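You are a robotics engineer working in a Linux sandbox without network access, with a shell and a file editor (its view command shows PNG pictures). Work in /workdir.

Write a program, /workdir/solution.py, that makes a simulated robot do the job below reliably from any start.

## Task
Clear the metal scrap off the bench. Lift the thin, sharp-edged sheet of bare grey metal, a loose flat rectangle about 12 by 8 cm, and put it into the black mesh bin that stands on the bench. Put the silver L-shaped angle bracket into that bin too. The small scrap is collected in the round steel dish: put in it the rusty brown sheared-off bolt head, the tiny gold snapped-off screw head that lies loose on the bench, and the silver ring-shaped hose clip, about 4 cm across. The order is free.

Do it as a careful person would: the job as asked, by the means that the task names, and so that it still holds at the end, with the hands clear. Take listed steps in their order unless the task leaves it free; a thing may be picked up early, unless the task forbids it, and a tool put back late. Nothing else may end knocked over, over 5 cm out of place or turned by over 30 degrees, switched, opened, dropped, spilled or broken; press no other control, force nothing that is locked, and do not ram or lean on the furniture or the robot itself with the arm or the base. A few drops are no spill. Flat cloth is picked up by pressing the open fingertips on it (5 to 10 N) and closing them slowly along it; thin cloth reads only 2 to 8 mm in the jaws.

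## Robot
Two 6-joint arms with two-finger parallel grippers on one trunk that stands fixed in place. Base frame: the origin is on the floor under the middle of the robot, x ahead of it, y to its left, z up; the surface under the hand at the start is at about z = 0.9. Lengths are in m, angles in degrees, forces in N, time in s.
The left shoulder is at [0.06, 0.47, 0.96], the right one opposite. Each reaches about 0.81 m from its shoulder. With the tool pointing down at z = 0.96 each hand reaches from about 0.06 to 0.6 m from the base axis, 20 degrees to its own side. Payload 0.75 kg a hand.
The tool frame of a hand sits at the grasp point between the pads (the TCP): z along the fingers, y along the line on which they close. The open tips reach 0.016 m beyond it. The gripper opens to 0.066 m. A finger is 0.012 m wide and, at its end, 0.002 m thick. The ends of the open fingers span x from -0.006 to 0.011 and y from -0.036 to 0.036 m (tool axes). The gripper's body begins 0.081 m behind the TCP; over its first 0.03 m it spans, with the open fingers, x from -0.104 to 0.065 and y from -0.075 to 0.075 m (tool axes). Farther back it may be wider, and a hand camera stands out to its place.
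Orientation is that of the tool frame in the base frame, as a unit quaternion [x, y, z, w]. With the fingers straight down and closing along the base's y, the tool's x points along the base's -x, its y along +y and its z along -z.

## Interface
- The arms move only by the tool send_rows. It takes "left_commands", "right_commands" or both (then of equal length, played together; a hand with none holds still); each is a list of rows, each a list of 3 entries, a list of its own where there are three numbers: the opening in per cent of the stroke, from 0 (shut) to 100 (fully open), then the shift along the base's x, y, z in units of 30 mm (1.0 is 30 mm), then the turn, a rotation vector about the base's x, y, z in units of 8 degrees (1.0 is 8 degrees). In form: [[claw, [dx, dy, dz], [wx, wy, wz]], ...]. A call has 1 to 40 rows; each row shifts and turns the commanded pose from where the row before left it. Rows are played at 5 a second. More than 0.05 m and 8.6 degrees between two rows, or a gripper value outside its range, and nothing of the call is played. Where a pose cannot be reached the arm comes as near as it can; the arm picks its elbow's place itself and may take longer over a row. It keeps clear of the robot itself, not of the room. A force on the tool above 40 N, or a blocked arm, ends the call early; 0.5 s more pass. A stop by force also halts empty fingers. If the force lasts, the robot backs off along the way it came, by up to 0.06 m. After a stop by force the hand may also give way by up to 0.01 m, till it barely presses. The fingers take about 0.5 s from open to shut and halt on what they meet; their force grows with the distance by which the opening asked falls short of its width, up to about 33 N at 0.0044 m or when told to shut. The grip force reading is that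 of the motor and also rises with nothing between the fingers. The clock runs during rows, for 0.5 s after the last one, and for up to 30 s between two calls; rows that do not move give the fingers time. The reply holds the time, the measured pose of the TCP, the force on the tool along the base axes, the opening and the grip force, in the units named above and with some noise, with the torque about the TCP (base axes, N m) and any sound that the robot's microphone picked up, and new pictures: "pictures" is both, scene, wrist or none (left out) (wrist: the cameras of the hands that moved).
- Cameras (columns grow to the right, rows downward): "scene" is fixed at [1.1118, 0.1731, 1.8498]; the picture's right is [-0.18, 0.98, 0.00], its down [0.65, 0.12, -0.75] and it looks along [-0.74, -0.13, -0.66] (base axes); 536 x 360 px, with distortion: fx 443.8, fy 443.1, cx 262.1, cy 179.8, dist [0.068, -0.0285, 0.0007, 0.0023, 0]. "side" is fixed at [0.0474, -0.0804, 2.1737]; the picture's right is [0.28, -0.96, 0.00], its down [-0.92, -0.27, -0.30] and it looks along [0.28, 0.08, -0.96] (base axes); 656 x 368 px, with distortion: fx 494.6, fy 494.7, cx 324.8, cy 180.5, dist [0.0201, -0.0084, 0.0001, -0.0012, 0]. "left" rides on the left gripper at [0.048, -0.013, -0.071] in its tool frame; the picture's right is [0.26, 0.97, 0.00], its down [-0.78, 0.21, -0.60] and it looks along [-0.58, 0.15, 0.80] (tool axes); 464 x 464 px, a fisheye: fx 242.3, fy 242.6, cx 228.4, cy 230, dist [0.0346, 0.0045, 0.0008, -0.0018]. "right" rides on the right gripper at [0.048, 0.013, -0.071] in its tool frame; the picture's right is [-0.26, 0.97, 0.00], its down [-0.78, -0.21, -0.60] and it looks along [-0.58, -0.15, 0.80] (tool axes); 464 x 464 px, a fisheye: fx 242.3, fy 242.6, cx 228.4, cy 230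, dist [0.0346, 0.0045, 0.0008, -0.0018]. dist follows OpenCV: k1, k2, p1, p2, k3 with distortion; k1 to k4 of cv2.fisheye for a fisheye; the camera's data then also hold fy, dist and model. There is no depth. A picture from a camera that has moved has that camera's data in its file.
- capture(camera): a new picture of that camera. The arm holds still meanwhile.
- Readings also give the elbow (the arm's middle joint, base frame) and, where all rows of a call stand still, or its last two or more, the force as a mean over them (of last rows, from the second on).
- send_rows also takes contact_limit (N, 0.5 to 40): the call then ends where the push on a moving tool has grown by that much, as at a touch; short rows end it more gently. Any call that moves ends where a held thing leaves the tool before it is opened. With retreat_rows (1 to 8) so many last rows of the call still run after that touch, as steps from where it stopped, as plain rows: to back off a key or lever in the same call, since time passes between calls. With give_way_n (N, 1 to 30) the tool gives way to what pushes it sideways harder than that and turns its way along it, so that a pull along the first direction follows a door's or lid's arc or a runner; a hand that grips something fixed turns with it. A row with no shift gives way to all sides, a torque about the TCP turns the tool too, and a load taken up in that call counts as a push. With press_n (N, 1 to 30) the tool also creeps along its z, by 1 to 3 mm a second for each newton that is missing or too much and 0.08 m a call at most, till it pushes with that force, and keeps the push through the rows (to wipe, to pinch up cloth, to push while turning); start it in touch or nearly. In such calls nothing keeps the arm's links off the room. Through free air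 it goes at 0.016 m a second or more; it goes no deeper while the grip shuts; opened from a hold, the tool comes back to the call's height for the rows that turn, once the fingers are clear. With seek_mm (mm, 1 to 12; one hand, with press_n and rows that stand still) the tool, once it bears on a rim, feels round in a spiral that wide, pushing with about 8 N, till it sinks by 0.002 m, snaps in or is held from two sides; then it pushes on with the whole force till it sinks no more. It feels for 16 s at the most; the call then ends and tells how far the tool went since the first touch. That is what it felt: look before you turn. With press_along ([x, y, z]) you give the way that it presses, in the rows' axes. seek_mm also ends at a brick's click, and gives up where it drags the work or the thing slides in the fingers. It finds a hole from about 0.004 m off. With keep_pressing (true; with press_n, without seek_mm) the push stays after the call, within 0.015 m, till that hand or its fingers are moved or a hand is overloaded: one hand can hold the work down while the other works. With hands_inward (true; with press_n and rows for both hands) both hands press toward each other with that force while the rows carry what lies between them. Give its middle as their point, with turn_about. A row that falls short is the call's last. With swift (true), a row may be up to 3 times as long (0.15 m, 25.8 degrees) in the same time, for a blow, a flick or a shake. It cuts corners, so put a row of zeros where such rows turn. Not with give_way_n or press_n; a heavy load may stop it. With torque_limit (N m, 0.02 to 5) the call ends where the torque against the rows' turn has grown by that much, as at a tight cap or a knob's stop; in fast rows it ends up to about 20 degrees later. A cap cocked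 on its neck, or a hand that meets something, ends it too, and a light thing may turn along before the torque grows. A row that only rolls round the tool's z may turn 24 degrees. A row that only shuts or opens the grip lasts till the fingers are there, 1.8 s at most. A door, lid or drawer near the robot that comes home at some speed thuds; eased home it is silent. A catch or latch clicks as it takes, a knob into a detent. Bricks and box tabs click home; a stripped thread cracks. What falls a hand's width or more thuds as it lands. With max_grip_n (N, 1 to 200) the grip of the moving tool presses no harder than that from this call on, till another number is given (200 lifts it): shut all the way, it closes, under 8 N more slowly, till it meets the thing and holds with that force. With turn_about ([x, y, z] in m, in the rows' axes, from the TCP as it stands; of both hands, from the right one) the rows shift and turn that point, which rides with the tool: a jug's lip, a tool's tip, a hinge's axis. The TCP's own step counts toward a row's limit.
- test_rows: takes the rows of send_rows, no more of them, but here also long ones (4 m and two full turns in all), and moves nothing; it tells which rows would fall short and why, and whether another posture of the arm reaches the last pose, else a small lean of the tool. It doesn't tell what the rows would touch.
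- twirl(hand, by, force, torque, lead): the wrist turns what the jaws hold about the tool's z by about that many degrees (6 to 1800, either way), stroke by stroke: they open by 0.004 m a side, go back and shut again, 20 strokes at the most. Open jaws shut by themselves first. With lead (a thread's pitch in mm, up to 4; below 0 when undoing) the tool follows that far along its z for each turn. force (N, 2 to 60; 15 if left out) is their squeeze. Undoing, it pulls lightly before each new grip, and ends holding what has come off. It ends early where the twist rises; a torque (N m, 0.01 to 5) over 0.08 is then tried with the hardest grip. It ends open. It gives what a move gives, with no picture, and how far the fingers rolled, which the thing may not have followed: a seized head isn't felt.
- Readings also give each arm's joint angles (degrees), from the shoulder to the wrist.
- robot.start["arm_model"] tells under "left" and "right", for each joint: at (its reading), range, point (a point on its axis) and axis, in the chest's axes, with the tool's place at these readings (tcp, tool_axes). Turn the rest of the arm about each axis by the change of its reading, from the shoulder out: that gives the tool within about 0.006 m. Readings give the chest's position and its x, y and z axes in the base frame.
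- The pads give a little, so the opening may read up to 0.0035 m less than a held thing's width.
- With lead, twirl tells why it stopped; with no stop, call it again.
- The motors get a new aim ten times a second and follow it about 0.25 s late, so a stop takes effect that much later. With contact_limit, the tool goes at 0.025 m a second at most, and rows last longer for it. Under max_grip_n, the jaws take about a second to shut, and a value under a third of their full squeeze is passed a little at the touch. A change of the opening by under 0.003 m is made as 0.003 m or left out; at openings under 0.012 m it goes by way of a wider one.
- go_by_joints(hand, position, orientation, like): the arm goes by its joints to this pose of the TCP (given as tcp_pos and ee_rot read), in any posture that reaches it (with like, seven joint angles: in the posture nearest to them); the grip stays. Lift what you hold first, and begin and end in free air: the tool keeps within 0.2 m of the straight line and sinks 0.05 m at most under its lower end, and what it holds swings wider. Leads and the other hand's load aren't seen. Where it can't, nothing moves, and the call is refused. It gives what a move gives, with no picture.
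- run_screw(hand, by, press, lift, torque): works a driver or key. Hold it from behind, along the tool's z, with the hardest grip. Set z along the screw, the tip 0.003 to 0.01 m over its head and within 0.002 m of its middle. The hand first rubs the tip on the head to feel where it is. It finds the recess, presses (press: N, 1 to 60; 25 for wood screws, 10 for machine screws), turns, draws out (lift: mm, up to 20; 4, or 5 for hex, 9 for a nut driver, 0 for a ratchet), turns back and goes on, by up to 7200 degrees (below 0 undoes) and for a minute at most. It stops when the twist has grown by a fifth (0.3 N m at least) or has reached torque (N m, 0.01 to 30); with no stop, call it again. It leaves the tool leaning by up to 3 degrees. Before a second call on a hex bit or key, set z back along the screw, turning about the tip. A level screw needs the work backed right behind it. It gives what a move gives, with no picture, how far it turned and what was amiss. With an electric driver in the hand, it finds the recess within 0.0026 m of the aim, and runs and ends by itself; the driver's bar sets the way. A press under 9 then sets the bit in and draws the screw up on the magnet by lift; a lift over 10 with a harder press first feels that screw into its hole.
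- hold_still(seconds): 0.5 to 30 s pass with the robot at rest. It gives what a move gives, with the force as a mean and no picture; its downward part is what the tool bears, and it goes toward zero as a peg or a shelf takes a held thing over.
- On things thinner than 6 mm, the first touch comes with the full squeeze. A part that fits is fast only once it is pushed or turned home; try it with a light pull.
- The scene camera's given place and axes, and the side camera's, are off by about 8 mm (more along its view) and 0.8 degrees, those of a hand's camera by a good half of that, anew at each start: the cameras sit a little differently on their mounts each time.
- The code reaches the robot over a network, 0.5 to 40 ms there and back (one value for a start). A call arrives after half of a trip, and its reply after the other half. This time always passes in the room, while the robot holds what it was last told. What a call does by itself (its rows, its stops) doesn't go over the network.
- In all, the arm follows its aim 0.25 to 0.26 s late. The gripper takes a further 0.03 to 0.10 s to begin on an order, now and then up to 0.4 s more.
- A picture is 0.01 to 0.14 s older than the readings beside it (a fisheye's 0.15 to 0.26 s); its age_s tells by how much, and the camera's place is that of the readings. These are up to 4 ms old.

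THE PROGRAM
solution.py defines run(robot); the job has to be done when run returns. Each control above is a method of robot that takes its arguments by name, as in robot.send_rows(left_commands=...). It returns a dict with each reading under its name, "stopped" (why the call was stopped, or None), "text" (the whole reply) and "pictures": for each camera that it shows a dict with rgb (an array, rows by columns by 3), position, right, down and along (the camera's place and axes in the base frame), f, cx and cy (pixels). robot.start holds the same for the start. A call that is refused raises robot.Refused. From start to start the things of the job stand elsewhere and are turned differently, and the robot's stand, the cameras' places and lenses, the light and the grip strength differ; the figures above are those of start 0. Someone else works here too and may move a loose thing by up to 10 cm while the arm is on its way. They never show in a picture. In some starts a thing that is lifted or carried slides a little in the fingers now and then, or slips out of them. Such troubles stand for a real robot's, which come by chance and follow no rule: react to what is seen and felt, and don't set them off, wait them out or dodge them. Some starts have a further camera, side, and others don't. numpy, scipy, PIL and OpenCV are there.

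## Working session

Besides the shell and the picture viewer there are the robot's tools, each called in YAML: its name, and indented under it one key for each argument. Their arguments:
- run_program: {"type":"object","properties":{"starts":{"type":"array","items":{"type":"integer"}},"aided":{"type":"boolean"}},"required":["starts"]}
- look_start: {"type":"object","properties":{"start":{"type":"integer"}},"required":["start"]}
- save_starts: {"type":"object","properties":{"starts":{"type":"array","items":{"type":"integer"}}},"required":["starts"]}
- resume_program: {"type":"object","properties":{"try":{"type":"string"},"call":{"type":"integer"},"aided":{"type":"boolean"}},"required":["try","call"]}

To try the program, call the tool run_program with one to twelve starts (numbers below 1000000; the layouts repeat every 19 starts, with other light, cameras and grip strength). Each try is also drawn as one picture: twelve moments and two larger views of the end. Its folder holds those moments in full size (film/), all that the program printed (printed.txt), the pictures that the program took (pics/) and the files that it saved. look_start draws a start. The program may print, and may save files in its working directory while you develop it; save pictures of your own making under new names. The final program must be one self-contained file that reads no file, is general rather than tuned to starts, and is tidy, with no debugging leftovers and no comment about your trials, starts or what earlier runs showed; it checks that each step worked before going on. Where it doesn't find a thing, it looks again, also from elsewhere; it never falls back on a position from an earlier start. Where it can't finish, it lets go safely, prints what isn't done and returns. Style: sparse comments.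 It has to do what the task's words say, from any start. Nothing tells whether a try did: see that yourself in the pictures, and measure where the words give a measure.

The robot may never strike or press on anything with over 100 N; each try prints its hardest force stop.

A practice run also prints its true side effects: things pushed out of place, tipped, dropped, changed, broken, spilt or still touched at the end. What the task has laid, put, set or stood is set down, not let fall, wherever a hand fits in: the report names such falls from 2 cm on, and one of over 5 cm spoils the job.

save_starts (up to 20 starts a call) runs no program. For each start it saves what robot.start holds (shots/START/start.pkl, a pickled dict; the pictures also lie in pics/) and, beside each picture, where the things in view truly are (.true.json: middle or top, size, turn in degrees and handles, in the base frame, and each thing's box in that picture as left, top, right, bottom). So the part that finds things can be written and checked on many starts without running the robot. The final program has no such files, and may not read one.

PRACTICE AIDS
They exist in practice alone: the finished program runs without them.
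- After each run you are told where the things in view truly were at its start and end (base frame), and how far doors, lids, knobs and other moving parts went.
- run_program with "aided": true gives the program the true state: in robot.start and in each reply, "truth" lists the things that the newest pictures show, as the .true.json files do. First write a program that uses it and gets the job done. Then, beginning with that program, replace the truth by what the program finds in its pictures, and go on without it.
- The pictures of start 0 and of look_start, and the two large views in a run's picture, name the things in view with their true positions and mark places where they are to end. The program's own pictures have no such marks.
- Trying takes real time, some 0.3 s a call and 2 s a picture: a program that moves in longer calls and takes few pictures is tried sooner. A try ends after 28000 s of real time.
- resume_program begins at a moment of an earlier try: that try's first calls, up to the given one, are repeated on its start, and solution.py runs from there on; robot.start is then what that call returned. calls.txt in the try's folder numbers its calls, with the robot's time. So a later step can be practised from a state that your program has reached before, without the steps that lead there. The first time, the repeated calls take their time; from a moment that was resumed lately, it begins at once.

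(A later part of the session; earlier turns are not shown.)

```bash
cd /workdir && cat src/e_job.py
```

```text
# ---------------------------------------------------------------- the job

HOVER = 0.075
CARRY = 0.08
JAW_OPENING = {"clip": STROKE, "bolt": 0.036, "screw": 0.032, "bracket": STROKE}
HELD_WIDTH = {"clip": (0.0385, 0.053), "bolt": (0.005, 0.019), "screw": (0.001, 0.014), "bracket": (0.0008, 0.04),
              "sheet": (0.0008, 0.007)}
DISH_SPOTS = {"clip": (0.018, 0.0), "bolt": (0.031, 140.0), "screw": (0.031, -140.0)}
SHEET_INSET = 0.016
WRIST_GIVE = 0.005
PINCH_PITCH, PINCH_HEIGHT, PINCH_OPENING, PINCH_OFF_SHOULDER = 12.0, 0.016, 0.046, 0.29
PINCH_LIFTS = [0.0, -0.008, 0.008]
PINCH_WAY = np.array([[0.01, 0, 0], [-0.075, 0, 0], [-0.075, 0, 0.06], [0, 0, 0.07], [0.04, 0, 0.07]])
LEANS = [0, -10, 10, -20, 20, -30, 28, -40]
AHEAD = np.array([1.0, 0.0, 0.0])


def upright_poses(leans):
    heading, lean = grid(np.arange(0, 360, 7.5), leans).T
    return heading, lean, tool_frame(heading, lean)


def lean_cost(lean):
    """Leaning is awkward, most so where it brings the camera down to a grazing view."""
    return (lean / np.where(lean > 0, 13, 20)) ** 2


def tcp_over(xy, rot, floor=BENCH):
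    """The TCP that has the lowest part of the fingertips on the floor at that place."""
    tilt = -rot[..., 2, 0]
    bite = (0.001 + 0.004 * np.clip(3 * tilt, -1, 1))[..., None] * rot[..., 0] + (TIP - 0.003) * rot[..., 2]
    return at(xy - bite[..., :2], floor - TIP * rot[..., 2, 2] + 0.007 * np.abs(tilt))


def ways_to_hold(name, seen):
    """Places to pinch a thing from above: point, closing direction, height of the fingertips and a cost."""
    if name != "bracket":
        return [(seen.xy, seen.yaw + 90, 0.0, 0)]
    table = {"flat": [([0.0015, 0, 0.03], [1, 0, 0], 0.016, 0), ([0.0015, 0, 0.03], [0, 1, 0], 0.016, 3)],
             "on edge": [([0.0015, 0, 0.025], [1, 0, 0], 0.01, 0), ([0.025, 0, 0.0015], [0, 0, 1], 0.01, 0)],
             "tent": [([0, 0, 0], [0, 1, 0], 0.01, 0)]}[seen.lie]
    ends = [bracket_points(np.array([point, np.add(point, way)]), seen.lie, seen.xy, seen.yaw)
            for point, way, *_ in table]
    return [(a[:2], float(bearing(b - a)), *hold[2:]) for (a, b), hold in zip(ends, table)]


def bracket_balls(seen):
    pts = [[0.0015, y, d][::s] for s in (1, -1) for y in (-0.009, 0.009) for d in (0.008, 0.025, 0.042)]
    return np.c_[bracket_points(np.array(pts), seen.lie, seen.xy, seen.yaw), np.full(len(pts), 0.013)]


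def sheet_load(rot, inset=SHEET_INSET, yaw=90.0):
    """Balls over the pinched sheet, in the tool's frame."""
    ahead, left = (grid(np.linspace(-0.05, 0.05, 5), [-0.03, 0, 0.03]) @ turn(2, yaw)[:2, :2].T).T
    return np.c_[left * rot[1, 0], 0 * left, ahead + inset + 0.015, np.full(len(left), 0.016)]


def holds(arm, name):
    return arm.width > 0.8 * HELD_WIDTH[name][0]


def check_hold(arm, name):
    if not holds(arm, name):
        raise Setback("the %s slipped out of the fingers" % name)


class Grasp:
    def __init__(self, arm, cost, pos, rot, hold=0):
        self.arm, self.cost, self.pos, self.rot, self.hold = arm, cost, pos, rot, hold


class Job:
    def __init__(self, robot):
        self.robot, self.room = robot, Room()
        self.arms = Arm(robot, "left", self.room), Arm(robot, "right", self.room)
        self.arms[0].other, self.arms[1].other = self.arms[::-1]
        self.scout = Scout(robot, self.room, self.arms)
        self.done, self.dropped, self.misses = set(), {}, {name: [] for name in FINDERS}
        self.failed_pinches, self.spots_taken = 0, {}

    # -- choosing poses

    def shunned(self, name, arms, rot):
        """Extra cost of poses like those that have failed on this thing."""
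        return sum(4 * (norm(turn_between(g.rot, rot)) < 35) + 1.5 for g in self.misses[name] if g.arm in arms)

    def grasp_for(self, arm, name, seen, margin):
        """The arm's best way to take a thing from above."""
        heading, lean, rot = upright_poses(LEANS)
        opening, options = JAW_OPENING[name], []
        for hold, (xy, closing, height, penalty) in enumerate(ways_to_hold(name, seen)):
            pos = tcp_over(xy, rot, BENCH + height)
            skew = np.abs(wrap(heading + 90 - closing, 180))
            cost = penalty + lean_cost(lean) + arm.rate(pos, rot, opening, skip=(name,), margin=margin)
            cost += 0.5 * arm.rate(pos + HOVER * UP, rot, skip=(name,), margin=margin)
            cost += arm.turn_cost(rot) + arm.overreach(pos + CARRY * UP, rot) + self.shunned(name, [arm], rot)
            cost += 6 * ramp(self.room.edge + 0.015 - pos[:, 0] + np.abs(rot[:, 0, 1]) * opening / 2, 0, 0.015)
            if name == "clip":
                cost += np.where(skew < 40, (skew / 30) ** 2, 15)
            if name == "bracket":
                cost += np.where(skew < 16, (skew / 6) ** 2, np.inf)
            i = np.argmin(cost)
            options.append(Grasp(arm, cost[i], pos[i], rot[i], hold))
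        return min(options, key=lambda grasp: grasp.cost)

    def setting_pose(self, arm, xy, floor, opening, load, leans, skip=()):
        _, lean, rot = upright_poses(leans)
        pos = tcp_over(xy, rot, floor)
        cost = ((lean - leans[0]) / 16) ** 2 + arm.rate(pos, rot, opening, load, skip)
        cost += 0.5 * arm.rate(pos + HOVER * UP, rot, STROKE, load, skip)
        cost += arm.turn_cost(rot)
        i = np.argmin(cost)
        return Grasp(arm, cost[i], pos[i], rot[i])

    def dish_pose(self, arm, name):
        """The best way to set a thing on the dish's floor, beside what lies there already."""
        (radius, usual), options = DISH_SPOTS[name], []
        for swing in range(-135, 181, 45):
            spot = radius * toward(usual + swing)
            pose = self.setting_pose(arm, self.room.dish + spot, BENCH + DISH_FLOOR, JAW_OPENING[name], Arm.NO_LOAD,
                                     LEANS, ("dish", name))
            apart = min((norm(spot - place) - BULK[other][0] for other, place in self.spots_taken.items()), default=1)
            pose.cost += abs(swing) / 45 + 8 * ramp(BULK[name][0] - apart, -0.008, 0.002)
            options.append(pose)
        return min(options, key=lambda pose: pose.cost)

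    def bin_poses(self, arm, load):
        """The pose to come in from, above the rim, and the deepest safe pose to let go; None if there is none."""
        centre, rim = self.room.bin, BENCH + BIN_HEIGHT
        lean, swing, short, z, slant = grid(np.arange(10, 71, 10), [-24, -12, 0, 12, 24], np.arange(-0.02, 0.11, 0.015),
                                            rim + np.arange(-0.12, 0.1, 0.015), [0, 1]).T
        heading = arm.heading_to(centre) + swing
        pos, rot = at(centre - short[:, None] * toward(heading), z), tool_frame(heading, lean)
        balls = pos[:, None] + load[:, :3] @ np.swapaxes(rot, -1, -2)
        inside = (norm(balls[..., :2] - centre) + load[:, 3]).max(-1) < BIN_RIM - 0.028
        way = UP - slant[:, None] * rot[..., 2]
        climb_out = np.maximum(rim + 0.05 - (balls[..., 2] - load[:, 3]).min(-1), 0.0)
        entry = pos + way * (climb_out / way[:, 2])[:, None]
        pos, rot, entry = pos[inside], rot[inside], entry[inside]
        cost = (pos[:, 2] - rim) / 0.025
        for t in np.linspace(0, 1, 5):
            cost += arm.rate(pos + t * (entry - pos), rot, 0.04, load, margin=0.03) / 5
        i = np.argmin(cost)
        return (entry[i], pos[i], rot[i]) if np.isfinite(cost[i]) else None

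    def delivers(self, arm, name):
        if name in DISH_SPOTS:
            return np.isfinite(self.dish_pose(arm, name).cost)
        if len(arm.load):
            load = arm.load
        elif name == "sheet":
            load = sheet_load(self.pinch_pose(arm, 0.0)[1], SHEET_INSET + 0.01) + [0, 0, 0, 0.004]
        else:
            load = np.c_[0.035 * circle(6), np.tile([0.015, 0.018], (6, 1))]
        return self.bin_poses(arm, load) is not None

    def choose_grasp(self, name):
        """The best grasp of either hand; it comes close to the bin only for a thing that lies at its foot."""
        seen, delivering = self.scout.leads[name], [arm for arm in self.arms if self.delivers(arm, name)]
        if not delivering:
            raise Blocked("no hand gets to where the %s belongs" % name)
        for margin in (0.018, 0.005, -0.008):
            grasp = min((self.grasp_for(arm, name, seen, margin) for arm in self.arms),
                        key=lambda grasp: grasp.cost + 12 * (grasp.arm not in delivering))
            if np.isfinite(grasp.cost):
                return grasp
        self.scout.misleads[name].append(seen.xy)
        self.scout.lose(name, seen.xy)
        raise Setback("no hand gets at the %s" % name)

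    # -- taking from above

    def look_from(self, pose, name, above=HOVER):
        self.misses[name].append(pose)
        pose.arm.go(pose.pos + above * UP, pose.rot)
        seen = self.scout.steady(pose.arm, name)
        self.misses[name].pop()
        return seen

    def hover(self, name):
        """Brings a hand over the thing, as often as its place or the best way to it changes."""
        grasp = self.choose_grasp(name)
        for _ in range(5):
            arm = grasp.arm
            LOG("hover", name, arm.side, round(grasp.cost, 1), grasp.pos.round(3), np.degrees(np.arccos(-grasp.rot[2, 2])).round(), bearing(-grasp.rot[:, 0]).round(), grasp.hold)
            self.look_from(grasp, name)
            self.scout.bin_moved()
            there, grasp = grasp, self.choose_grasp(name)
            if (grasp.arm is arm and norm(grasp.pos - there.pos) < 0.025
                    and norm(turn_between(there.rot, grasp.rot)) < 25):
                break
        return grasp

    def aim_at(self, grasp, name, floor=BENCH):
        """Corrects the grasp's place by a new picture; tells whether the thing still showed there."""
        arm, before = grasp.arm, self.scout.leads[name]
        view = self.scout.hand_view(arm)
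        view.pos = view.pos + (BENCH - floor) * UP
        seen = self.scout.spot(view, name, before.xy, 0.04)
        LOG("aim", name, arm.pos.round(4), seen and (seen.xy.round(4), round(seen.quality, 2), round(seen.yaw)))
        if seen is None or seen.lie != before.lie:
            return False
        (xy, closing, *_), (old_xy, old_closing, *_) = (ways_to_hold(name, s)[grasp.hold] for s in (seen, before))
        if norm(xy - old_xy) > 0.02 or name == "bracket" and abs(wrap(closing - old_closing, 180)) > 15:
            return False
        self.scout.set_lead(name, seen)
        grasp.pos = at(tcp_over(xy, grasp.rot), grasp.pos[2])
        return True

    def touch_down(self, grasp, name):
        """Sets the fingertips on the bench round a small thing, anew if a picture shows them off its middle."""
        arm = grasp.arm
        arm.sink(grasp.pos + 0.022 * UP)
        self.aim_at(grasp, name)
        for tries_left in (2, 1, 0):
            if not arm.feel(-UP, grasp.pos):
                raise Setback("the fingers felt no bench under the %s" % name)
            self.aim_at(grasp, name, BENCH + arm.pos[2] - grasp.pos[2])
            miss = at(grasp.pos - arm.pos, 0.0) @ arm.rot
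            LOG("miss", (miss * 1e3).round(1))
            if not tries_left or np.all(np.abs(miss[:2]) < [0.004, 0.006]):
                break
            arm.rise(grasp.pos[2] + 0.035)
            arm.sink(grasp.pos + 0.022 * UP)

    def take(self, name):
        grasp = self.hover(name)
        arm = grasp.arm
        self.misses[name].append(grasp)
        arm.jaws(JAW_OPENING[name])
        arm.go(grasp.pos + 0.045 * UP, grasp.rot)
        if not (self.aim_at(grasp, name) or self.aim_at(grasp, name)):
            raise Setback("the %s is no longer under the hand" % name)
        if name == "bracket":
            for height in (0.025, 0.008, 0.0, 0.0):
                arm.sink(grasp.pos + height * UP)
        else:
            self.touch_down(grasp, name)
        self.grip(arm, name, self.load_of(arm, name))
        arm.rise(grasp.pos[2] + CARRY)
        check_hold(arm, name)
        self.misses[name].pop()
        return arm

    def load_of(self, arm, name):
        seen = self.scout.leads[name]
        if name == "bracket":
            balls = bracket_balls(seen)
        else:
            radius = max(BULK[name][0] - 0.006, 0.0)
            balls = np.c_[at(seen.xy + radius * circle(8), BENCH + 0.006), np.full(8, 0.006)]
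        return np.c_[(balls[:, :3] - arm.pos) @ arm.rot, balls[:, 3]]

    def grip(self, arm, name, load):
        """Closes gently, so that a thing caught askew isn't squeezed out, and only then with the whole force."""
        arm.shut(gently=True)
        LOG("gentle", arm.width, arm.force)
        low, high = HELD_WIDTH[name]
        if not low < arm.width < high:
            raise Setback("the jaws missed the %s" % name)
        arm.shut(gently=False)
        LOG("grip", name, arm.width, arm.force)
        check_hold(arm, name)
        arm.load, arm.taken_at = load, (arm.pos.copy(), arm.aim_rot)
        self.scout.set_lead(name, None)
        self.dropped.pop(name, None)

    # -- putting away

    def set_down(self, arm, name, pos):
        """Lowers the held thing till it touches, and lets go."""
        arm.sink(pos + 0.024 * UP)
        arm.feel(-UP, pos, early=0.018)
        check_hold(arm, name)
        arm.load = Arm.NO_LOAD
        self.let_go(arm, pos[2] + HOVER)

    def let_go(self, arm, height):
        """Opens a little and draws the hand up; a level hand first backs out from the bench's edge."""
        arm.jaws(arm.width + 0.014)
        if arm.rot[2, 2] > -0.5:
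            arm.shift((self.room.edge - 0.085 - arm.pos[0]) * AHEAD)
        arm.rise(height)
        arm.jaws(STROKE)

    def over_dish(self, arm, name):
        """Brings the hand over the thing's spot in the dish and sees that the dish stands still there."""
        for _ in range(6):
            pose, expected = self.dish_pose(arm, name), self.room.dish
            if not np.isfinite(pose.cost):
                raise Setback("the %s hand can't reach the dish" % arm.side)
            above = pose.pos + (CARRY - DISH_FLOOR) * UP
            arm.travel(above, pose.rot)
            seen = self.scout.check_dish(arm)
            LOG("dish", arm.pos.round(3), seen and (seen.xy.round(4), round(seen.quality, 2)))
            if seen is not None and norm(seen.xy - expected) < 0.007:
                arm.travel(above, pose.rot)
                return pose.pos + at(seen.xy - expected, 0.0)
        raise Setback("the dish was not found standing still")

    def in_dish(self, arm, name):
        view = self.scout.hand_view(arm)
        self.scout.note_dish(find_dish(view, self.room.dish, 0.14))
        seen = self.scout.spot(view, name, self.room.dish, DISH_RIM - 0.006 - BULK[name][0], BENCH + DISH_FLOOR)
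        LOG("in dish", name, seen and ((seen.xy - self.room.dish).round(3), round(seen.quality, 2)))
        return seen is not None

    def look_into_dish(self, name):
        """Whether the thing lies in the dish, as seen from up to three sides."""
        heading, lean, back = grid(np.arange(0, 360, 7.5), [0, 15], [0.02, 0.05, 0.08]).T
        rot, cost = tool_frame(heading, lean), 40 * back
        for _ in range(3):
            pos = at(self.room.dish - back[:, None] * toward(heading), BENCH + 0.1)
            floor = at(self.room.dish + 0.045 * circle(12), BENCH + DISH_FLOOR)
            arm, pos, chosen = self.scout.vantage(self.arms, pos, rot, floor, cost)
            cost += 8 * (norm(turn_between(chosen, rot)) < 50)
            arm.go(pos, chosen)
            if self.in_dish(arm, name):
                return True
        return False

    def rule_out_bench(self, name, near):
        """Makes sure that a thing whose arrival was neither seen nor heard doesn't lie on the bench."""
        self.scout.lose(name, near)
        self.scout.search([name], 4)
        if self.scout.sees(name):
            raise Setback("the %s lies on the bench again" % name)
        print("The %s is off the bench, but its arrival could not be confirmed." % name)

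    def put_in_dish(self, arm, name):
        pos = self.over_dish(arm, name)
        self.set_down(arm, name, pos)
        self.spots_taken[name] = pos[:2] - self.room.dish
        if not (self.in_dish(arm, name) or self.look_into_dish(name)):
            self.rule_out_bench(name, self.room.dish)

    def put_in_bin(self, arm, name):
        self.scout.bin_moved()
        for _ in range(4):
            poses = self.bin_poses(arm, arm.load)
            if poses is None:
                raise Setback("the %s hand can't reach into the bin" % arm.side)
            entry, low, rot = poses
            arm.travel(entry + 0.01 * UP, rot)
            arm.settle(entry, 0.006, 2)
            LOG("bin", entry.round(3), low.round(3), np.degrees(np.arccos(-rot[2, 2])).round(), self.room.bin.round(3))
            if not self.scout.bin_moved():
                break
        else:
            raise Setback("the bin was not found standing still")
        for part in (0.5, 1.0):
            arm.shift(part * (low - arm.pos))
        check_hold(arm, name)
        LOG("release", (arm.pos - low).round(3), arm.gaps(arm.inverse(arm.pos, arm.rot)[0]).round(3))
        arm.load = Arm.NO_LOAD
        arm.jaws(0.04)
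        landed = arm.heard
        for part in (0.5, 1.0):
            arm.shift(part * (entry - arm.pos))
        arm.jaws(STROKE)
        if not landed:
            self.rule_out_bench(name, self.room.bin)

    def hand_over(self, arm, name):
        """Sets the thing down where the other hand can take it."""
        room, sheet = self.room, self.scout.leads.get("sheet")
        spots = grid(np.arange(room.edge + 0.06, 0.5, 0.03), np.arange(-0.3, 0.31, 0.03))
        free = np.minimum(room.low_gap(at(spots, BENCH)), room.bin_gap(at(spots, BENCH)) - 0.03) > 0.06
        if sheet is not None:
            free &= norm(spots - sheet.xy) > 0.12
        taken_pos, taken_rot = arm.taken_at
        lean = math.degrees(math.atan2(-taken_rot[2, 0], -taken_rot[2, 2]))
        leans, options = [lean] if name == "bracket" else [lean, 0, 10, 20], []
        for xy in spots[free]:
            mine = self.setting_pose(arm, xy, BENCH, JAW_OPENING[name], arm.load, leans)
            theirs = self.setting_pose(arm.other, xy, BENCH, STROKE, Arm.NO_LOAD, [0, 10, 20])
            options.append((mine.cost + 2 * theirs.cost, mine))
        cost, pose = min(options, key=lambda option: option[0], default=(np.inf, None))
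        if not np.isfinite(cost):
            raise Blocked("there is no place to pass the %s on" % name)
        pos = at(pose.pos, taken_pos[2])
        LOG("hand over", name, pos.round(3), round(cost, 1))
        arm.travel(pos + CARRY * UP, pose.rot)
        self.set_down(arm, name, pos)
        self.scout.lose(name, pos)
        self.scout.scan(arm, self.scout.hand_view(arm), [name])

    # -- the sheet

    def pinch_pose(self, arm, y):
        """The hand nearly level before the bench's edge, one finger over the other."""
        rot = tool_frame(0.0, 90 - PINCH_PITCH, -90.0 if arm.side == "right" else 90.0)
        return np.array([self.room.edge - 0.01, y, BENCH + PINCH_HEIGHT]), rot

    def pinch_cost(self, arm, y, sheet):
        """How awkward it is to slide the sheet to that place on the edge and to lift it off there."""
        pos, rot = self.pinch_pose(arm, y)
        costs = arm.rate(pos + PINCH_WAY, np.tile(rot, (len(PINCH_WAY), 1, 1)), load=sheet_load(rot), margin=0.025)
        costs[-1] = min(costs[-1], 40)
        stops = [sheet.xy, np.array([self.room.edge + 0.052, y]), np.array([self.room.edge + 0.028, y])]
        drags = sum(self.drag_pose(a, b).cost for a, b in zip(stops, stops[1:]))
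        return costs.mean() + drags / 2 + abs(y - sheet.xy[1]) / 0.06

    def choose_pinch(self, sheet):
        options = [(self.pinch_cost(arm, y, sheet), arm, y) for arm in self.arms if self.delivers(arm, "sheet")
                   for y in arm.shoulder[1] - np.sign(arm.shoulder[1]) * np.arange(PINCH_OFF_SHOULDER, 0.55, 0.02)]
        cost, arm, y = min(options, key=lambda option: option[0], default=(np.inf, None, None))
        if not np.isfinite(cost):
            raise Blocked("there is no way to take the sheet")
        return arm, y

    def drag_pose(self, start, end):
        _, lean, rot = upright_poses(LEANS[:6])
        options = []
        for arm in self.arms:
            cost = 2 * lean_cost(lean) + sum(arm.rate(tcp_over(xy, rot) + h * UP, rot, 0.0, margin=0.025)
                                             for xy in np.linspace(start, end, 3) for h in (0.003, HOVER)) / 3
            cost += self.shunned("sheet", [arm], rot)
            i = np.argmin(cost)
            options.append(Grasp(arm, cost[i], tcp_over(start, rot[i]), rot[i]))
        return min(options, key=lambda grasp: grasp.cost)

    def view_sheet(self):
        """The sheet and the x of the bench's edge before it, both from one picture taken from above."""
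        sheet, edge = self.scout.leads["sheet"], self.room.edge
        heading, lean, x, y, z = grid(np.arange(-90, 91, 15), [-20, -10, 0, 10, 20], np.arange(0, 0.13, 0.03),
                                      [-0.04, 0, 0.04], [0.13, 0.17]).T
        pts = np.vstack([sheet_outline(np.array([[*sheet.xy, 1, sheet.yaw]]), -0.01)[0],
                         at(grid([edge - 0.02, edge + 0.02], sheet.xy[1] + np.linspace(-0.15, 0.15, 15)), BENCH)])
        rot = tool_frame(heading, lean)
        cost = (heading / 60) ** 2 + 20 * z + self.shunned("sheet", self.arms, rot)
        arm, pos, rot = self.scout.vantage(self.arms, np.c_[edge + x, sheet.xy[1] + y, BENCH + z], rot, pts, cost)
        sheet, view = self.look_from(Grasp(arm, 0.0, pos, rot), "sheet", 0.0)
        edge, _, quality = find_edge(view, sheet.xy[1], 0.17, (edge - 0.05, edge + 0.05))
        LOG("sheet", arm.side, sheet.xy.round(4), round(edge, 4), round(quality, 2), round(self.room.edge, 4))
        return sheet, edge if quality > 0.4 else None

    def drag_sheet(self, start, end):
        """Presses the shut fingertips on the sheet and slides it."""
        press = np.array([0.012, 0.0]) if end[0] < self.room.edge + 0.04 else np.zeros(2)
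        pose = self.drag_pose(start + press, end + press)
        if not np.isfinite(pose.cost):
            raise Setback("no hand can slide the sheet")
        arm = pose.arm
        seen, _ = self.look_from(pose, "sheet")
        if norm(seen.xy - start) > 0.03:
            return
        arm.jaws(0.0)
        pos = tcp_over(seen.xy + press, pose.rot, BENCH + 0.003)
        arm.sink(pos + 0.022 * UP)
        if not arm.feel(-UP, pos):
            raise Setback("the fingers felt no sheet")
        view = self.scout.hand_view(arm)
        LOG("under", np.nanmean(around(view, view.grey, arm.pos[:2], arm.pos[2] - TIP, (0.012, 0.02))).round(2), middling(around(view, view.grey, arm.pos[:2], arm.pos[2] - TIP, (0.012, 0.02))))
        if middling(around(view, view.grey, arm.pos[:2], arm.pos[2] - TIP, (0.012, 0.02))) < 0.3:
            raise Setback("the sheet is no longer under the hand")
        arm.shift(-0.005 * UP)
        goal, slack = arm.pos[:2] + (end - start) * (1 + WRIST_GIVE / norm(end - start)), arm.aim - arm.pos
        for _ in range(12):
            left = goal - arm.pos[:2]
            LOG("drag", (left * 1e3).round(1), arm.force, round((arm.aim - arm.pos)[2] * 1e3, 1))
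            if abs(left[0]) < 0.0015 and abs(left[1]) < 0.01:
                break
            arm.shift(at(left * min(0.75, 0.05 / norm(left)), 0.0), 0.008)
        arm.shift(at(slack - (arm.aim - arm.pos), 0.0))
        LOG("eased", ((goal - arm.pos[:2]) * 1e3).round(1), arm.force)
        arm.rise(pos[2] + 0.05)
        arm.jaws(STROKE)
        seen.xy = seen.xy + end - start

    def take_sheet(self):
        """Slides the sheet part way over the bench's edge and pinches it there by its faces."""
        arm, y = self.choose_pinch(self.scout.leads["sheet"])
        LOG("pinch at", arm.side, round(y, 3))
        for _ in range(7):
            sheet, edge = self.view_sheet()
            inset = sheet.xy[0] - (self.room.edge if edge is None else edge)
            if edge is not None and inset < SHEET_INSET + 0.008 and abs(sheet.xy[1] - y) < 0.03:
                break
            last_leg = edge is not None and inset < 0.075 and abs(sheet.xy[1] - y) < 0.025
            goal = [sheet.xy[0] - inset + SHEET_INSET, sheet.xy[1]] if last_leg else [sheet.xy[0] - inset + 0.052, y]
            self.drag_sheet(sheet.xy, np.array(goal))
        else:
            raise Setback("the sheet would not slide to the edge")
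        pos, rot = self.pinch_pose(arm, sheet.xy[1])
        pos[2] += PINCH_LIFTS[self.failed_pinches % len(PINCH_LIFTS)]
        arm.go(pos - 0.075 * AHEAD + 0.05 * UP, rot)
        self.failed_pinches += 1
        arm.jaws(PINCH_OPENING)
        arm.shift(-0.04 * UP)
        arm.settle(pos - 0.06 * AHEAD, 0.003, 5)
        self.scout.hand_view(arm)  #dbg
        if not arm.feel(AHEAD, pos, 0.035, 0.035):
            raise Setback("the lower finger did not find the bench's edge")
        arm.settle(arm.pos - 0.006 * AHEAD, 0.002, 3)
        self.scout.hand_view(arm)  #dbg
        self.grip(arm, "sheet", sheet_load(rot, inset, sheet.yaw))
        self.failed_pinches -= 1
        self.scout.hand_view(arm)  #dbg
        arm.rise(BENCH + 0.04)
        inward = 0.04 * (AHEAD + UP)
        roomy = arm.gaps(arm.inverse(arm.pos + inward, rot)[0])[0] > 0.025
        arm.shift(inward if roomy else 0.04 * UP)
        check_hold(arm, "sheet")
        return arm

    # -- the whole

    def recover(self, name):
        """Leaves both hands empty, open and clear of the bench."""
        for arm in self.arms:
            if len(arm.load) and holds(arm, name):
                pos, rot = arm.taken_at
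                arm.travel(pos + CARRY * UP, rot)
                self.set_down(arm, name, pos)
                self.scout.lose(name, pos)
            elif len(arm.load):
                self.dropped[name] = arm.pos + arm.rot @ arm.load[:, :3].mean(0)
                arm.load = Arm.NO_LOAD
                self.scout.lose(name, arm.pos)
            if arm.pos[2] < BENCH + HOVER:
                self.let_go(arm, BENCH + HOVER)
            if arm.claw < 100:
                arm.jaws(STROKE)

    def fell_in(self, name):
        """Whether a thing that slipped out of the fingers and isn't on the bench has landed where it belongs."""
        spot = self.dropped.get(name)
        if spot is None or self.scout.sees(name):
            return False
        if name in DISH_SPOTS:
            return norm(spot[:2] - self.room.dish) < DISH_RIM + 0.1 and self.look_into_dish(name)
        return norm(spot[:2] - self.room.bin) < BIN_RIM + 0.04 and spot[2] > BENCH + BIN_HEIGHT - 0.15

    def clear(self, name):
        """One try at putting a thing where it belongs."""
        self.scout.search([name])
        if not self.fell_in(name):
            if self.scout.leads[name] is None or self.room.bin is None or self.room.dish is None:
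                raise Setback("the %s or its container was not found" % name)
            arm = self.take_sheet() if name == "sheet" else self.take(name)
            if name != "sheet" and not self.delivers(arm, name):
                self.hand_over(arm, name)
                return
            (self.put_in_dish if name in DISH_SPOTS else self.put_in_bin)(arm, name)
        self.scout.set_lead(name, None)
        self.done.add(name)

    def work(self):
        attempt(self.scout.begin)
        attempt(self.scout.search, FINDERS)
        for name in list(FINDERS) * 2:
            for _ in range(4):
                setback = name not in self.done and attempt(self.clear, name)
                if setback:
                    attempt(self.recover, name)
                if isinstance(setback, Blocked):
                    break
        for arm in self.arms:
            attempt(arm.park)


def attempt(step, *args):
    """Runs a step and gives back what went wrong, if anything did."""
    try:
        step(*args)
    except Exception as setback:
        LOG("" if isinstance(setback, Setback) else "CRASH " + __import__("traceback").format_exc())
        print("Setback: %s." % setback)
        return setback
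    return None


def run(robot):
    job = Job(robot)
    with np.errstate(invalid="ignore"):
        job.work()
    missing = [name for name in FINDERS if name not in job.done]
    print("Not done: " + ", ".join(missing) if missing else "All the scrap is cleared.")
```

```bash
cd /workdir && cat src/c_arm.py
```

```text
# ---------------------------------------------------------------- arms

class Room:
    """What the arms have to keep clear of."""

    def __init__(self):
        self.bin = None
        self.dish = None
        self.edge = STAND_FRONT + 0.05
        self.lumps = {}

    def bin_gap(self, pts):
        if self.bin is None:
            return np.full(pts.shape[:-1], 1.0)
        here = np.stack([norm(pts[..., :2] - self.bin) - BIN_FOOT, pts[..., 2] - BENCH], -1)
        wall = np.array([BIN_RIM - BIN_FOOT, BIN_HEIGHT])
        along = np.clip(here @ wall / (wall @ wall), 0, 1)
        return norm(here - along[..., None] * wall) - 0.004

    def low_gap(self, pts, skip=()):
        """Distance to the dish and to what lies about, as upright cylinders; of a skipped dish the wall is left."""
        gap = np.full(pts.shape[:-1], 1.0)
        if self.dish is not None:
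            outside = norm(pts[..., :2] - self.dish) - DISH_RIM
            gap = corner_gap(np.abs(outside) if "dish" in skip else outside - 0.003, pts[..., 2] - BENCH - DISH_HEIGHT)
        for name, (xy, radius, height) in self.lumps.items():
            if name not in skip:
                gap = np.minimum(gap, corner_gap(norm(pts[..., :2] - xy) - radius, pts[..., 2] - BENCH - height))
        return gap

    def top_gap(self, pts):
        bench = corner_gap(self.edge - pts[..., 0], pts[..., 2] - BENCH)
        stand = corner_gap(pts[..., 0] - STAND_FRONT, pts[..., 2] - STAND_TOP)
        return np.minimum(bench, stand)


def corner_gap(a, b):
    return np.where((a > 0) & (b > 0), np.hypot(a, b), np.maximum(a, b))


class Arm:
    LIMITS = np.array([[-150, 150], [-98, 66], [10, 170], [-160, 160], [12, 122], [-162, 162]], float)
    BODY = np.array([
        [0.017, 0.06, -0.09, 0.02], [-0.017, 0.06, -0.09, 0.02], [0.017, -0.06, -0.09, 0.02],
        [-0.017, -0.06, -0.09, 0.02], [0, 0.025, -0.09, 0.034], [0, -0.025, -0.09, 0.034],
        [0.046, 0, -0.08, 0.023], [-0.098, 0.014, -0.117, 0.02], [-0.098, -0.014, -0.117, 0.02],
        [-0.06, 0, -0.128, 0.026], [0, 0, -0.13, 0.036], [0, 0, -0.165, 0.042], [0, 0, -0.2, 0.043]])
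    NO_LOAD = np.zeros((0, 4))

    def __init__(self, robot, side, room):
        self.robot, self.side, self.room = robot, side, room
        model = robot.start["arm_model"][side]
        joints = np.array(model["point"], float)
        upper = joints[3] - joints[1]
        self.shoulder = joints[1] + robot.start["chest position"]
        self.lengths = norm(upper), norm(joints[5] - joints[3]), norm(model["tcp"] - joints[5])
        self.crank = math.degrees(math.atan2(upper[0], upper[2])) - model["at"][1]
        self.other = None
        self.claw = 100.0
        self.load = self.NO_LOAD
        self.taken_at = None
        self.read(robot.start)
        self.aim, self.aim_rot = self.pos.copy(), self.rot.copy()
        self.home = self.pos.copy(), self.rot.copy()

    def read(self, reply):
        self.pos = np.array(reply[self.side + "_tcp_pos"], float)
        self.rot = Rotation.from_quat(reply[self.side + "_ee_rot"]).as_matrix()
        self.force = np.array(reply[self.side + "_ft_force"], float)
        self.width = float(reply[self.side + "_grip_width"])
        self.heard = bool(reply.get("heard"))

    def heading_to(self, xy):
        return float(bearing(xy[:2] - self.shoulder[:2]))

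    def forward(self, q):
        """Elbow, wrist, TCP and tool axes for rows of joint angles."""
        waist = turn(2, q[..., 0])
        elbow = self.shoulder + self.lengths[0] * (waist @ turn(1, q[..., 1] + self.crank))[..., 2]
        fore = waist @ turn(1, q[..., 1] + q[..., 2])
        wrist = elbow + self.lengths[1] * fore[..., 2]
        rot = fore @ turn(2, q[..., 3]) @ turn(1, q[..., 4]) @ turn(2, q[..., 5])
        return elbow, wrist, wrist + self.lengths[2] * rot[..., 2], rot

    def inverse(self, pos, rot):
        """Joint angles with the elbow up, and whether they lie well within the joints' ranges."""
        a, b, c = self.lengths
        w = pos - c * rot[..., 2] - self.shoulder
        d = norm(w)
        bend = np.arccos(np.clip((d * d - a * a - b * b) / (2 * a * b), -1, 1))
        upper = np.arctan2(norm(w[..., :2]), w[..., 2]) - np.arctan2(b * np.sin(bend), a + b * np.cos(bend))
        waist, fore = bearing(w), np.degrees(upper + bend)
        m = np.swapaxes(turn(2, waist) @ turn(1, fore), -1, -2) @ rot
        lift = np.degrees(upper) - self.crank
        q = np.stack([waist, lift, fore - lift, bearing(m[..., 2]),
                      np.degrees(np.arccos(np.clip(m[..., 2, 2], -1, 1))),
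                      np.degrees(np.arctan2(m[..., 2, 1], -m[..., 2, 0]))], -1)
        return q, self.within(q) & (d < a + b - 0.008) & (norm(w[..., :2]) > 0.09)

    def unstretched(self, pos, rot):
        """The place itself, or the nearest one that the arm is long enough for."""
        a, b, c = self.lengths
        w = pos - c * rot[:, 2] - self.shoulder
        return pos - w * max(0.0, 1 - (a + b - 0.004) / norm(w))

    def within(self, q):
        return np.all((q >= self.LIMITS[:, 0]) & (q <= self.LIMITS[:, 1]), -1)

    def spheres(self, q, opening=None, load=None):
        """Centres and radii of balls that cover the forearm, the hand and its load."""
        half = (self.width if opening is None else opening) / 2
        fingers = [[0, s * (half + y), z, r] for s in (-1, 1)
                   for y, z, r in ((0.001, 0.01, 0.007), (0.004, -0.01, 0.013), (0.012, -0.042, 0.026))]
        hand = np.vstack([fingers, self.BODY, self.load if load is None else load])
        elbow, wrist, pos, rot = self.forward(q)
        steps = np.linspace(0, 0.88, 8)[:, None]
        fore = elbow[..., None, :] + steps * (wrist - elbow)[..., None, :]
        centres = np.concatenate([pos[..., None, :] + hand[:, :3] @ np.swapaxes(rot, -1, -2), fore], -2)
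        return centres, np.concatenate([hand[:, 3], np.full(len(steps), 0.035)])

    def gaps(self, q, opening=None, load=None, skip=()):
        """Free space toward the bin, the low things, and the bench and stand."""
        pts, radii = self.spheres(q, opening, load)
        room = self.room
        return np.stack([(g - radii).min(-1) for g in
                         (room.bin_gap(pts), room.low_gap(pts, skip), room.top_gap(pts))], -1)

    def rate(self, pos, rot, opening=STROKE, load=NO_LOAD, skip=(), margin=0.018):
        """How awkward each pose is for this arm; infinite where it can't be taken safely."""
        q, reached = self.inverse(pos, rot)
        cost = np.full(reached.shape, np.inf)
        q = q[reached]
        to_bin, to_things, _ = self.gaps(q, opening, load, skip).T
        strain = np.maximum([(0.07 - to_bin) / 0.02, (0.015 - to_things) / 0.007, (45 - q[:, 2]) / 15,
                             np.abs(q[:, 3]) / 120, np.abs(q[:, 5]) / 120], 0)
        cost[reached] = np.where((to_bin > margin) & (to_things > 0), (strain ** 2).sum(0), np.inf)
        return cost

    def overreach(self, pos, rot):
        """Extra cost far out, where the arm sags and its joints' friction reads as a large force."""
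        bend = self.inverse(pos, rot)[0][..., 2]
        return 13 * ramp(norm(pos[..., :2] - self.shoulder[:2]), 0.63, 0.68) + 4 * ramp(-bend, -48, -30)

    def turn_cost(self, rot):
        return norm(turn_between(self.aim_rot, rot)) / 120

    def room_to_move(self, q):
        """The gaps, the distance to the other hand, and how far a load is in over the bench."""
        _, _, tcp, rot = self.forward(q)
        apart = norm(tcp - self.other.pos) - 0.24
        over_bench = np.ones_like(apart)
        if len(self.load):
            over_bench = (tcp + rot @ self.load[:, :3].mean(0))[..., 0] - self.room.edge
        return np.concatenate([self.gaps(q), apart[..., None], over_bench[..., None]], -1)

    def plan(self, goal):
        """Joint-space corners of a short free path, by way of up to two resting postures; a load is kept low."""
        start = self.inverse(self.aim, self.aim_rot)[0]
        ends = self.room_to_move(np.array([start, goal]))
        reach, height, lean, heading = grid([0.22, 0.32, 0.42, 0.5], [1.0, 1.08, 1.2, 1.33], [0, 30, 65],
                                            np.linspace(start[0], goal[0], 5).tolist()
                                            + [start[0] - 20, start[0] + 20, goal[0] - 20, goal[0] + 20]).T
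        vias, ok = self.inverse(at(self.shoulder[:2] + reach[:, None] * toward(heading), height),
                                tool_frame(heading, lean))
        vias = vias[ok]
        vias = np.vstack([np.c_[vias[:, :5], np.full(len(vias), roll)] for roll in (start[5], goal[5])])

        def cost(a, b):
            return norm((a - b) * [1, 1, 1, 0.5, 0.5, 0.2])

        demands = [(0.045, 0.05, np.inf), (0.03, 0.05, np.inf), (0.025, 0.025, np.inf), (0.018, -1.0, np.inf)]
        if len(self.load):
            top = self.forward(np.array([start, goal]))[2][:, 2].max()
            demands[:0] = [(0.045, 0.05, top + 0.05), (0.045, 0.05, top + 0.1), (0.035, 0.05, top + 0.1),
                           (0.03, 0.025, top + 0.1)]
        for margin, over_bench, ceiling in demands:
            wanted = np.array([margin, 0.03, 0.03, 0.03, over_bench])

            def free(a, b, gap_a, gap_b):
                t = np.linspace(0, 1, int(cost(a, b) / 2.0) + 3)[:, None]
                ease = np.clip(cost(a, b) * np.array([t, 1 - t]) / 25.0 - 0.4, 0, 1)
                need = np.minimum(*(np.minimum(g, wanted) * (1 - e) + wanted * e for g, e in zip((gap_a, gap_b), ease)))
                return np.all(self.room_to_move(a + t * (b - a)) >= need - 0.004)

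            if free(start, goal, *ends):
                return [start, goal]
            open_vias = vias[np.all(self.room_to_move(vias) >= wanted, -1) & (self.forward(vias)[2][:, 2] < ceiling)]
            open_vias = open_vias[np.argsort(cost(start, open_vias) + cost(open_vias, goal))][:250]
            first, last = [], []
            for via in open_vias:
                out, back = free(start, via, ends[0], wanted), free(via, goal, wanted, ends[1])
                if out and back:
                    return [start, via, goal]
                first += [via] * bool(out)
                last += [via] * bool(back)
            pairs = sorted(itertools.product(first[:30], last[:30]),
                           key=lambda v: cost(start, v[0]) + cost(*v) + cost(v[1], goal))
            for a, b in pairs[:300]:
                if free(a, b, wanted, wanted):
                    return [start, a, b, goal]
        raise Setback("no free path for the %s arm" % self.side)

    def play(self, poses, **options):
        """Sends the poses as rows, then a row of rest."""
        poses = [(self.unstretched(pos, rot), rot) for pos, rot in poses]
        poses.append(poses[-1])
        for i in range(0, len(poses), 40):
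            rows, before = [], (self.aim, self.aim_rot)
            for pos, rot in poses[i:i + 40]:
                rows.append([self.claw, ((pos - self.aim) / 0.03).tolist(),
                             (turn_between(self.aim_rot, rot) / 8.0).tolist()])
                self.aim, self.aim_rot = pos, rot
            try:
                reply = self.robot.send_rows(**{self.side + "_commands": rows}, **options)
            except self.robot.Refused as refusal:
                self.aim, self.aim_rot = before
                raise Setback("a move of the %s arm was refused: %s" % (self.side, refusal))
            self.read(reply)
            if reply["stopped"] or "out of reach" in reply["text"] or norm(self.aim - self.pos) > 0.055:
                LOG("TEXT", reply["text"], self.aim, self.pos)
                self.aim, self.aim_rot = self.pos.copy(), self.rot.copy()
                raise Setback("the %s arm did not get there (%s)" % (self.side, reply["stopped"] or "out of reach"))
        return reply

    def follow(self, corners, step=0.03):
        poses = []
        for a, b in zip(corners, corners[1:]):
            _, _, pos, rot = self.forward(np.linspace(a, b, 25))
            swing = max(norm(turn_between(r0, r1)) for r0, r1 in zip(rot, rot[1:]))
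            count = math.ceil(24 * max(norm(np.diff(pos, axis=0)).max() / step, swing / 7.0, 0.01))
            _, _, pos, rot = self.forward(np.linspace(a, b, count + 1)[1:])
            poses += list(zip(pos, rot)) + [(pos[-1], rot[-1])]
        self.play(poses[:-1])

    def travel(self, pos, rot):
        self.follow(self.plan(self.inverse(np.asarray(pos, float), rot)[0]), 0.022 if len(self.load) else 0.03)

    def shift(self, by, step=0.015):
        """Moves the aim along a straight line."""
        count = max(1, math.ceil(norm(by) / step))
        self.play((self.aim + np.asarray(by) * (i + 1) / count, self.aim_rot) for i in range(count))

    def settle(self, pos, tolerance=0.002, tries=3):
        """Works the soft arm to a place by its readings."""
        for _ in range(tries):
            if norm(pos - self.pos) > tolerance:
                self.shift(pos - self.pos)

    def sink(self, pos):
        """Goes over a place by the readings, and down toward its height if it is above that."""
        self.shift(np.minimum(pos - self.pos, [np.inf, np.inf, 0.0]), 0.012)

    def rise(self, z):
        """Goes straight up till the readings show that height."""
        self.shift(max(z - self.aim[2], 0.0) * UP, 0.012)
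        for _ in range(2):
            if self.pos[2] < z - 0.004:
                self.shift((z - self.pos[2]) * UP)

    def feel(self, way, expected, early=0.012, late=0.014):
        """Creeps along a line till something holds the hand back, eases off, and tells if that was where expected."""
        trail = []
        for _ in range(40):
            aside = expected - self.pos
            ahead = aside @ way
            if ahead < -late:
                break
            trail.append(((self.aim - self.pos) @ way, self.pos @ way, -self.force @ way))
            LOG("feel", round(ahead * 1e3, 1), np.round(np.array(trail[-1]) * [1e3, 1e3, 1], 1), np.round((aside - ahead * way) * 1e3, 1))
            if len(trail) > 2:
                lag, gone, push = np.subtract(trail[-1], trail[-3])
                behind, _, force = trail[-1]
                touched = gone < 0.0018 and push > 3.0 and force > 6.0 or gone < 0.0006 and behind > 0.009
                blocked = gone < 0.005 and push > 5.0 and force > 21.0
                if blocked or touched and ahead < early:
                    self.shift(-lag * way)
                    return ahead < early
            stride = np.clip((ahead - early) / 2, 0.003, 0.012)
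            self.shift(stride * way + np.clip(0.6 * (aside - ahead * way), -0.004, 0.004))
        return False

    def jaws(self, opening):
        self.claw = float(np.clip(100.0 * opening / STROKE, 0, 100))
        self.play([(self.aim, self.aim_rot)] * 3)

    def shut(self, gently):
        self.claw = 0.0
        self.play([(self.aim, self.aim_rot)] * (7 if gently else 2), max_grip_n=10 if gently else 200)

    def park(self):
        if norm(self.aim - self.home[0]) > 0.001:
            self.travel(*self.home)

    def go(self, pos, rot):
        self.other.park()
        self.travel(pos, rot)
```

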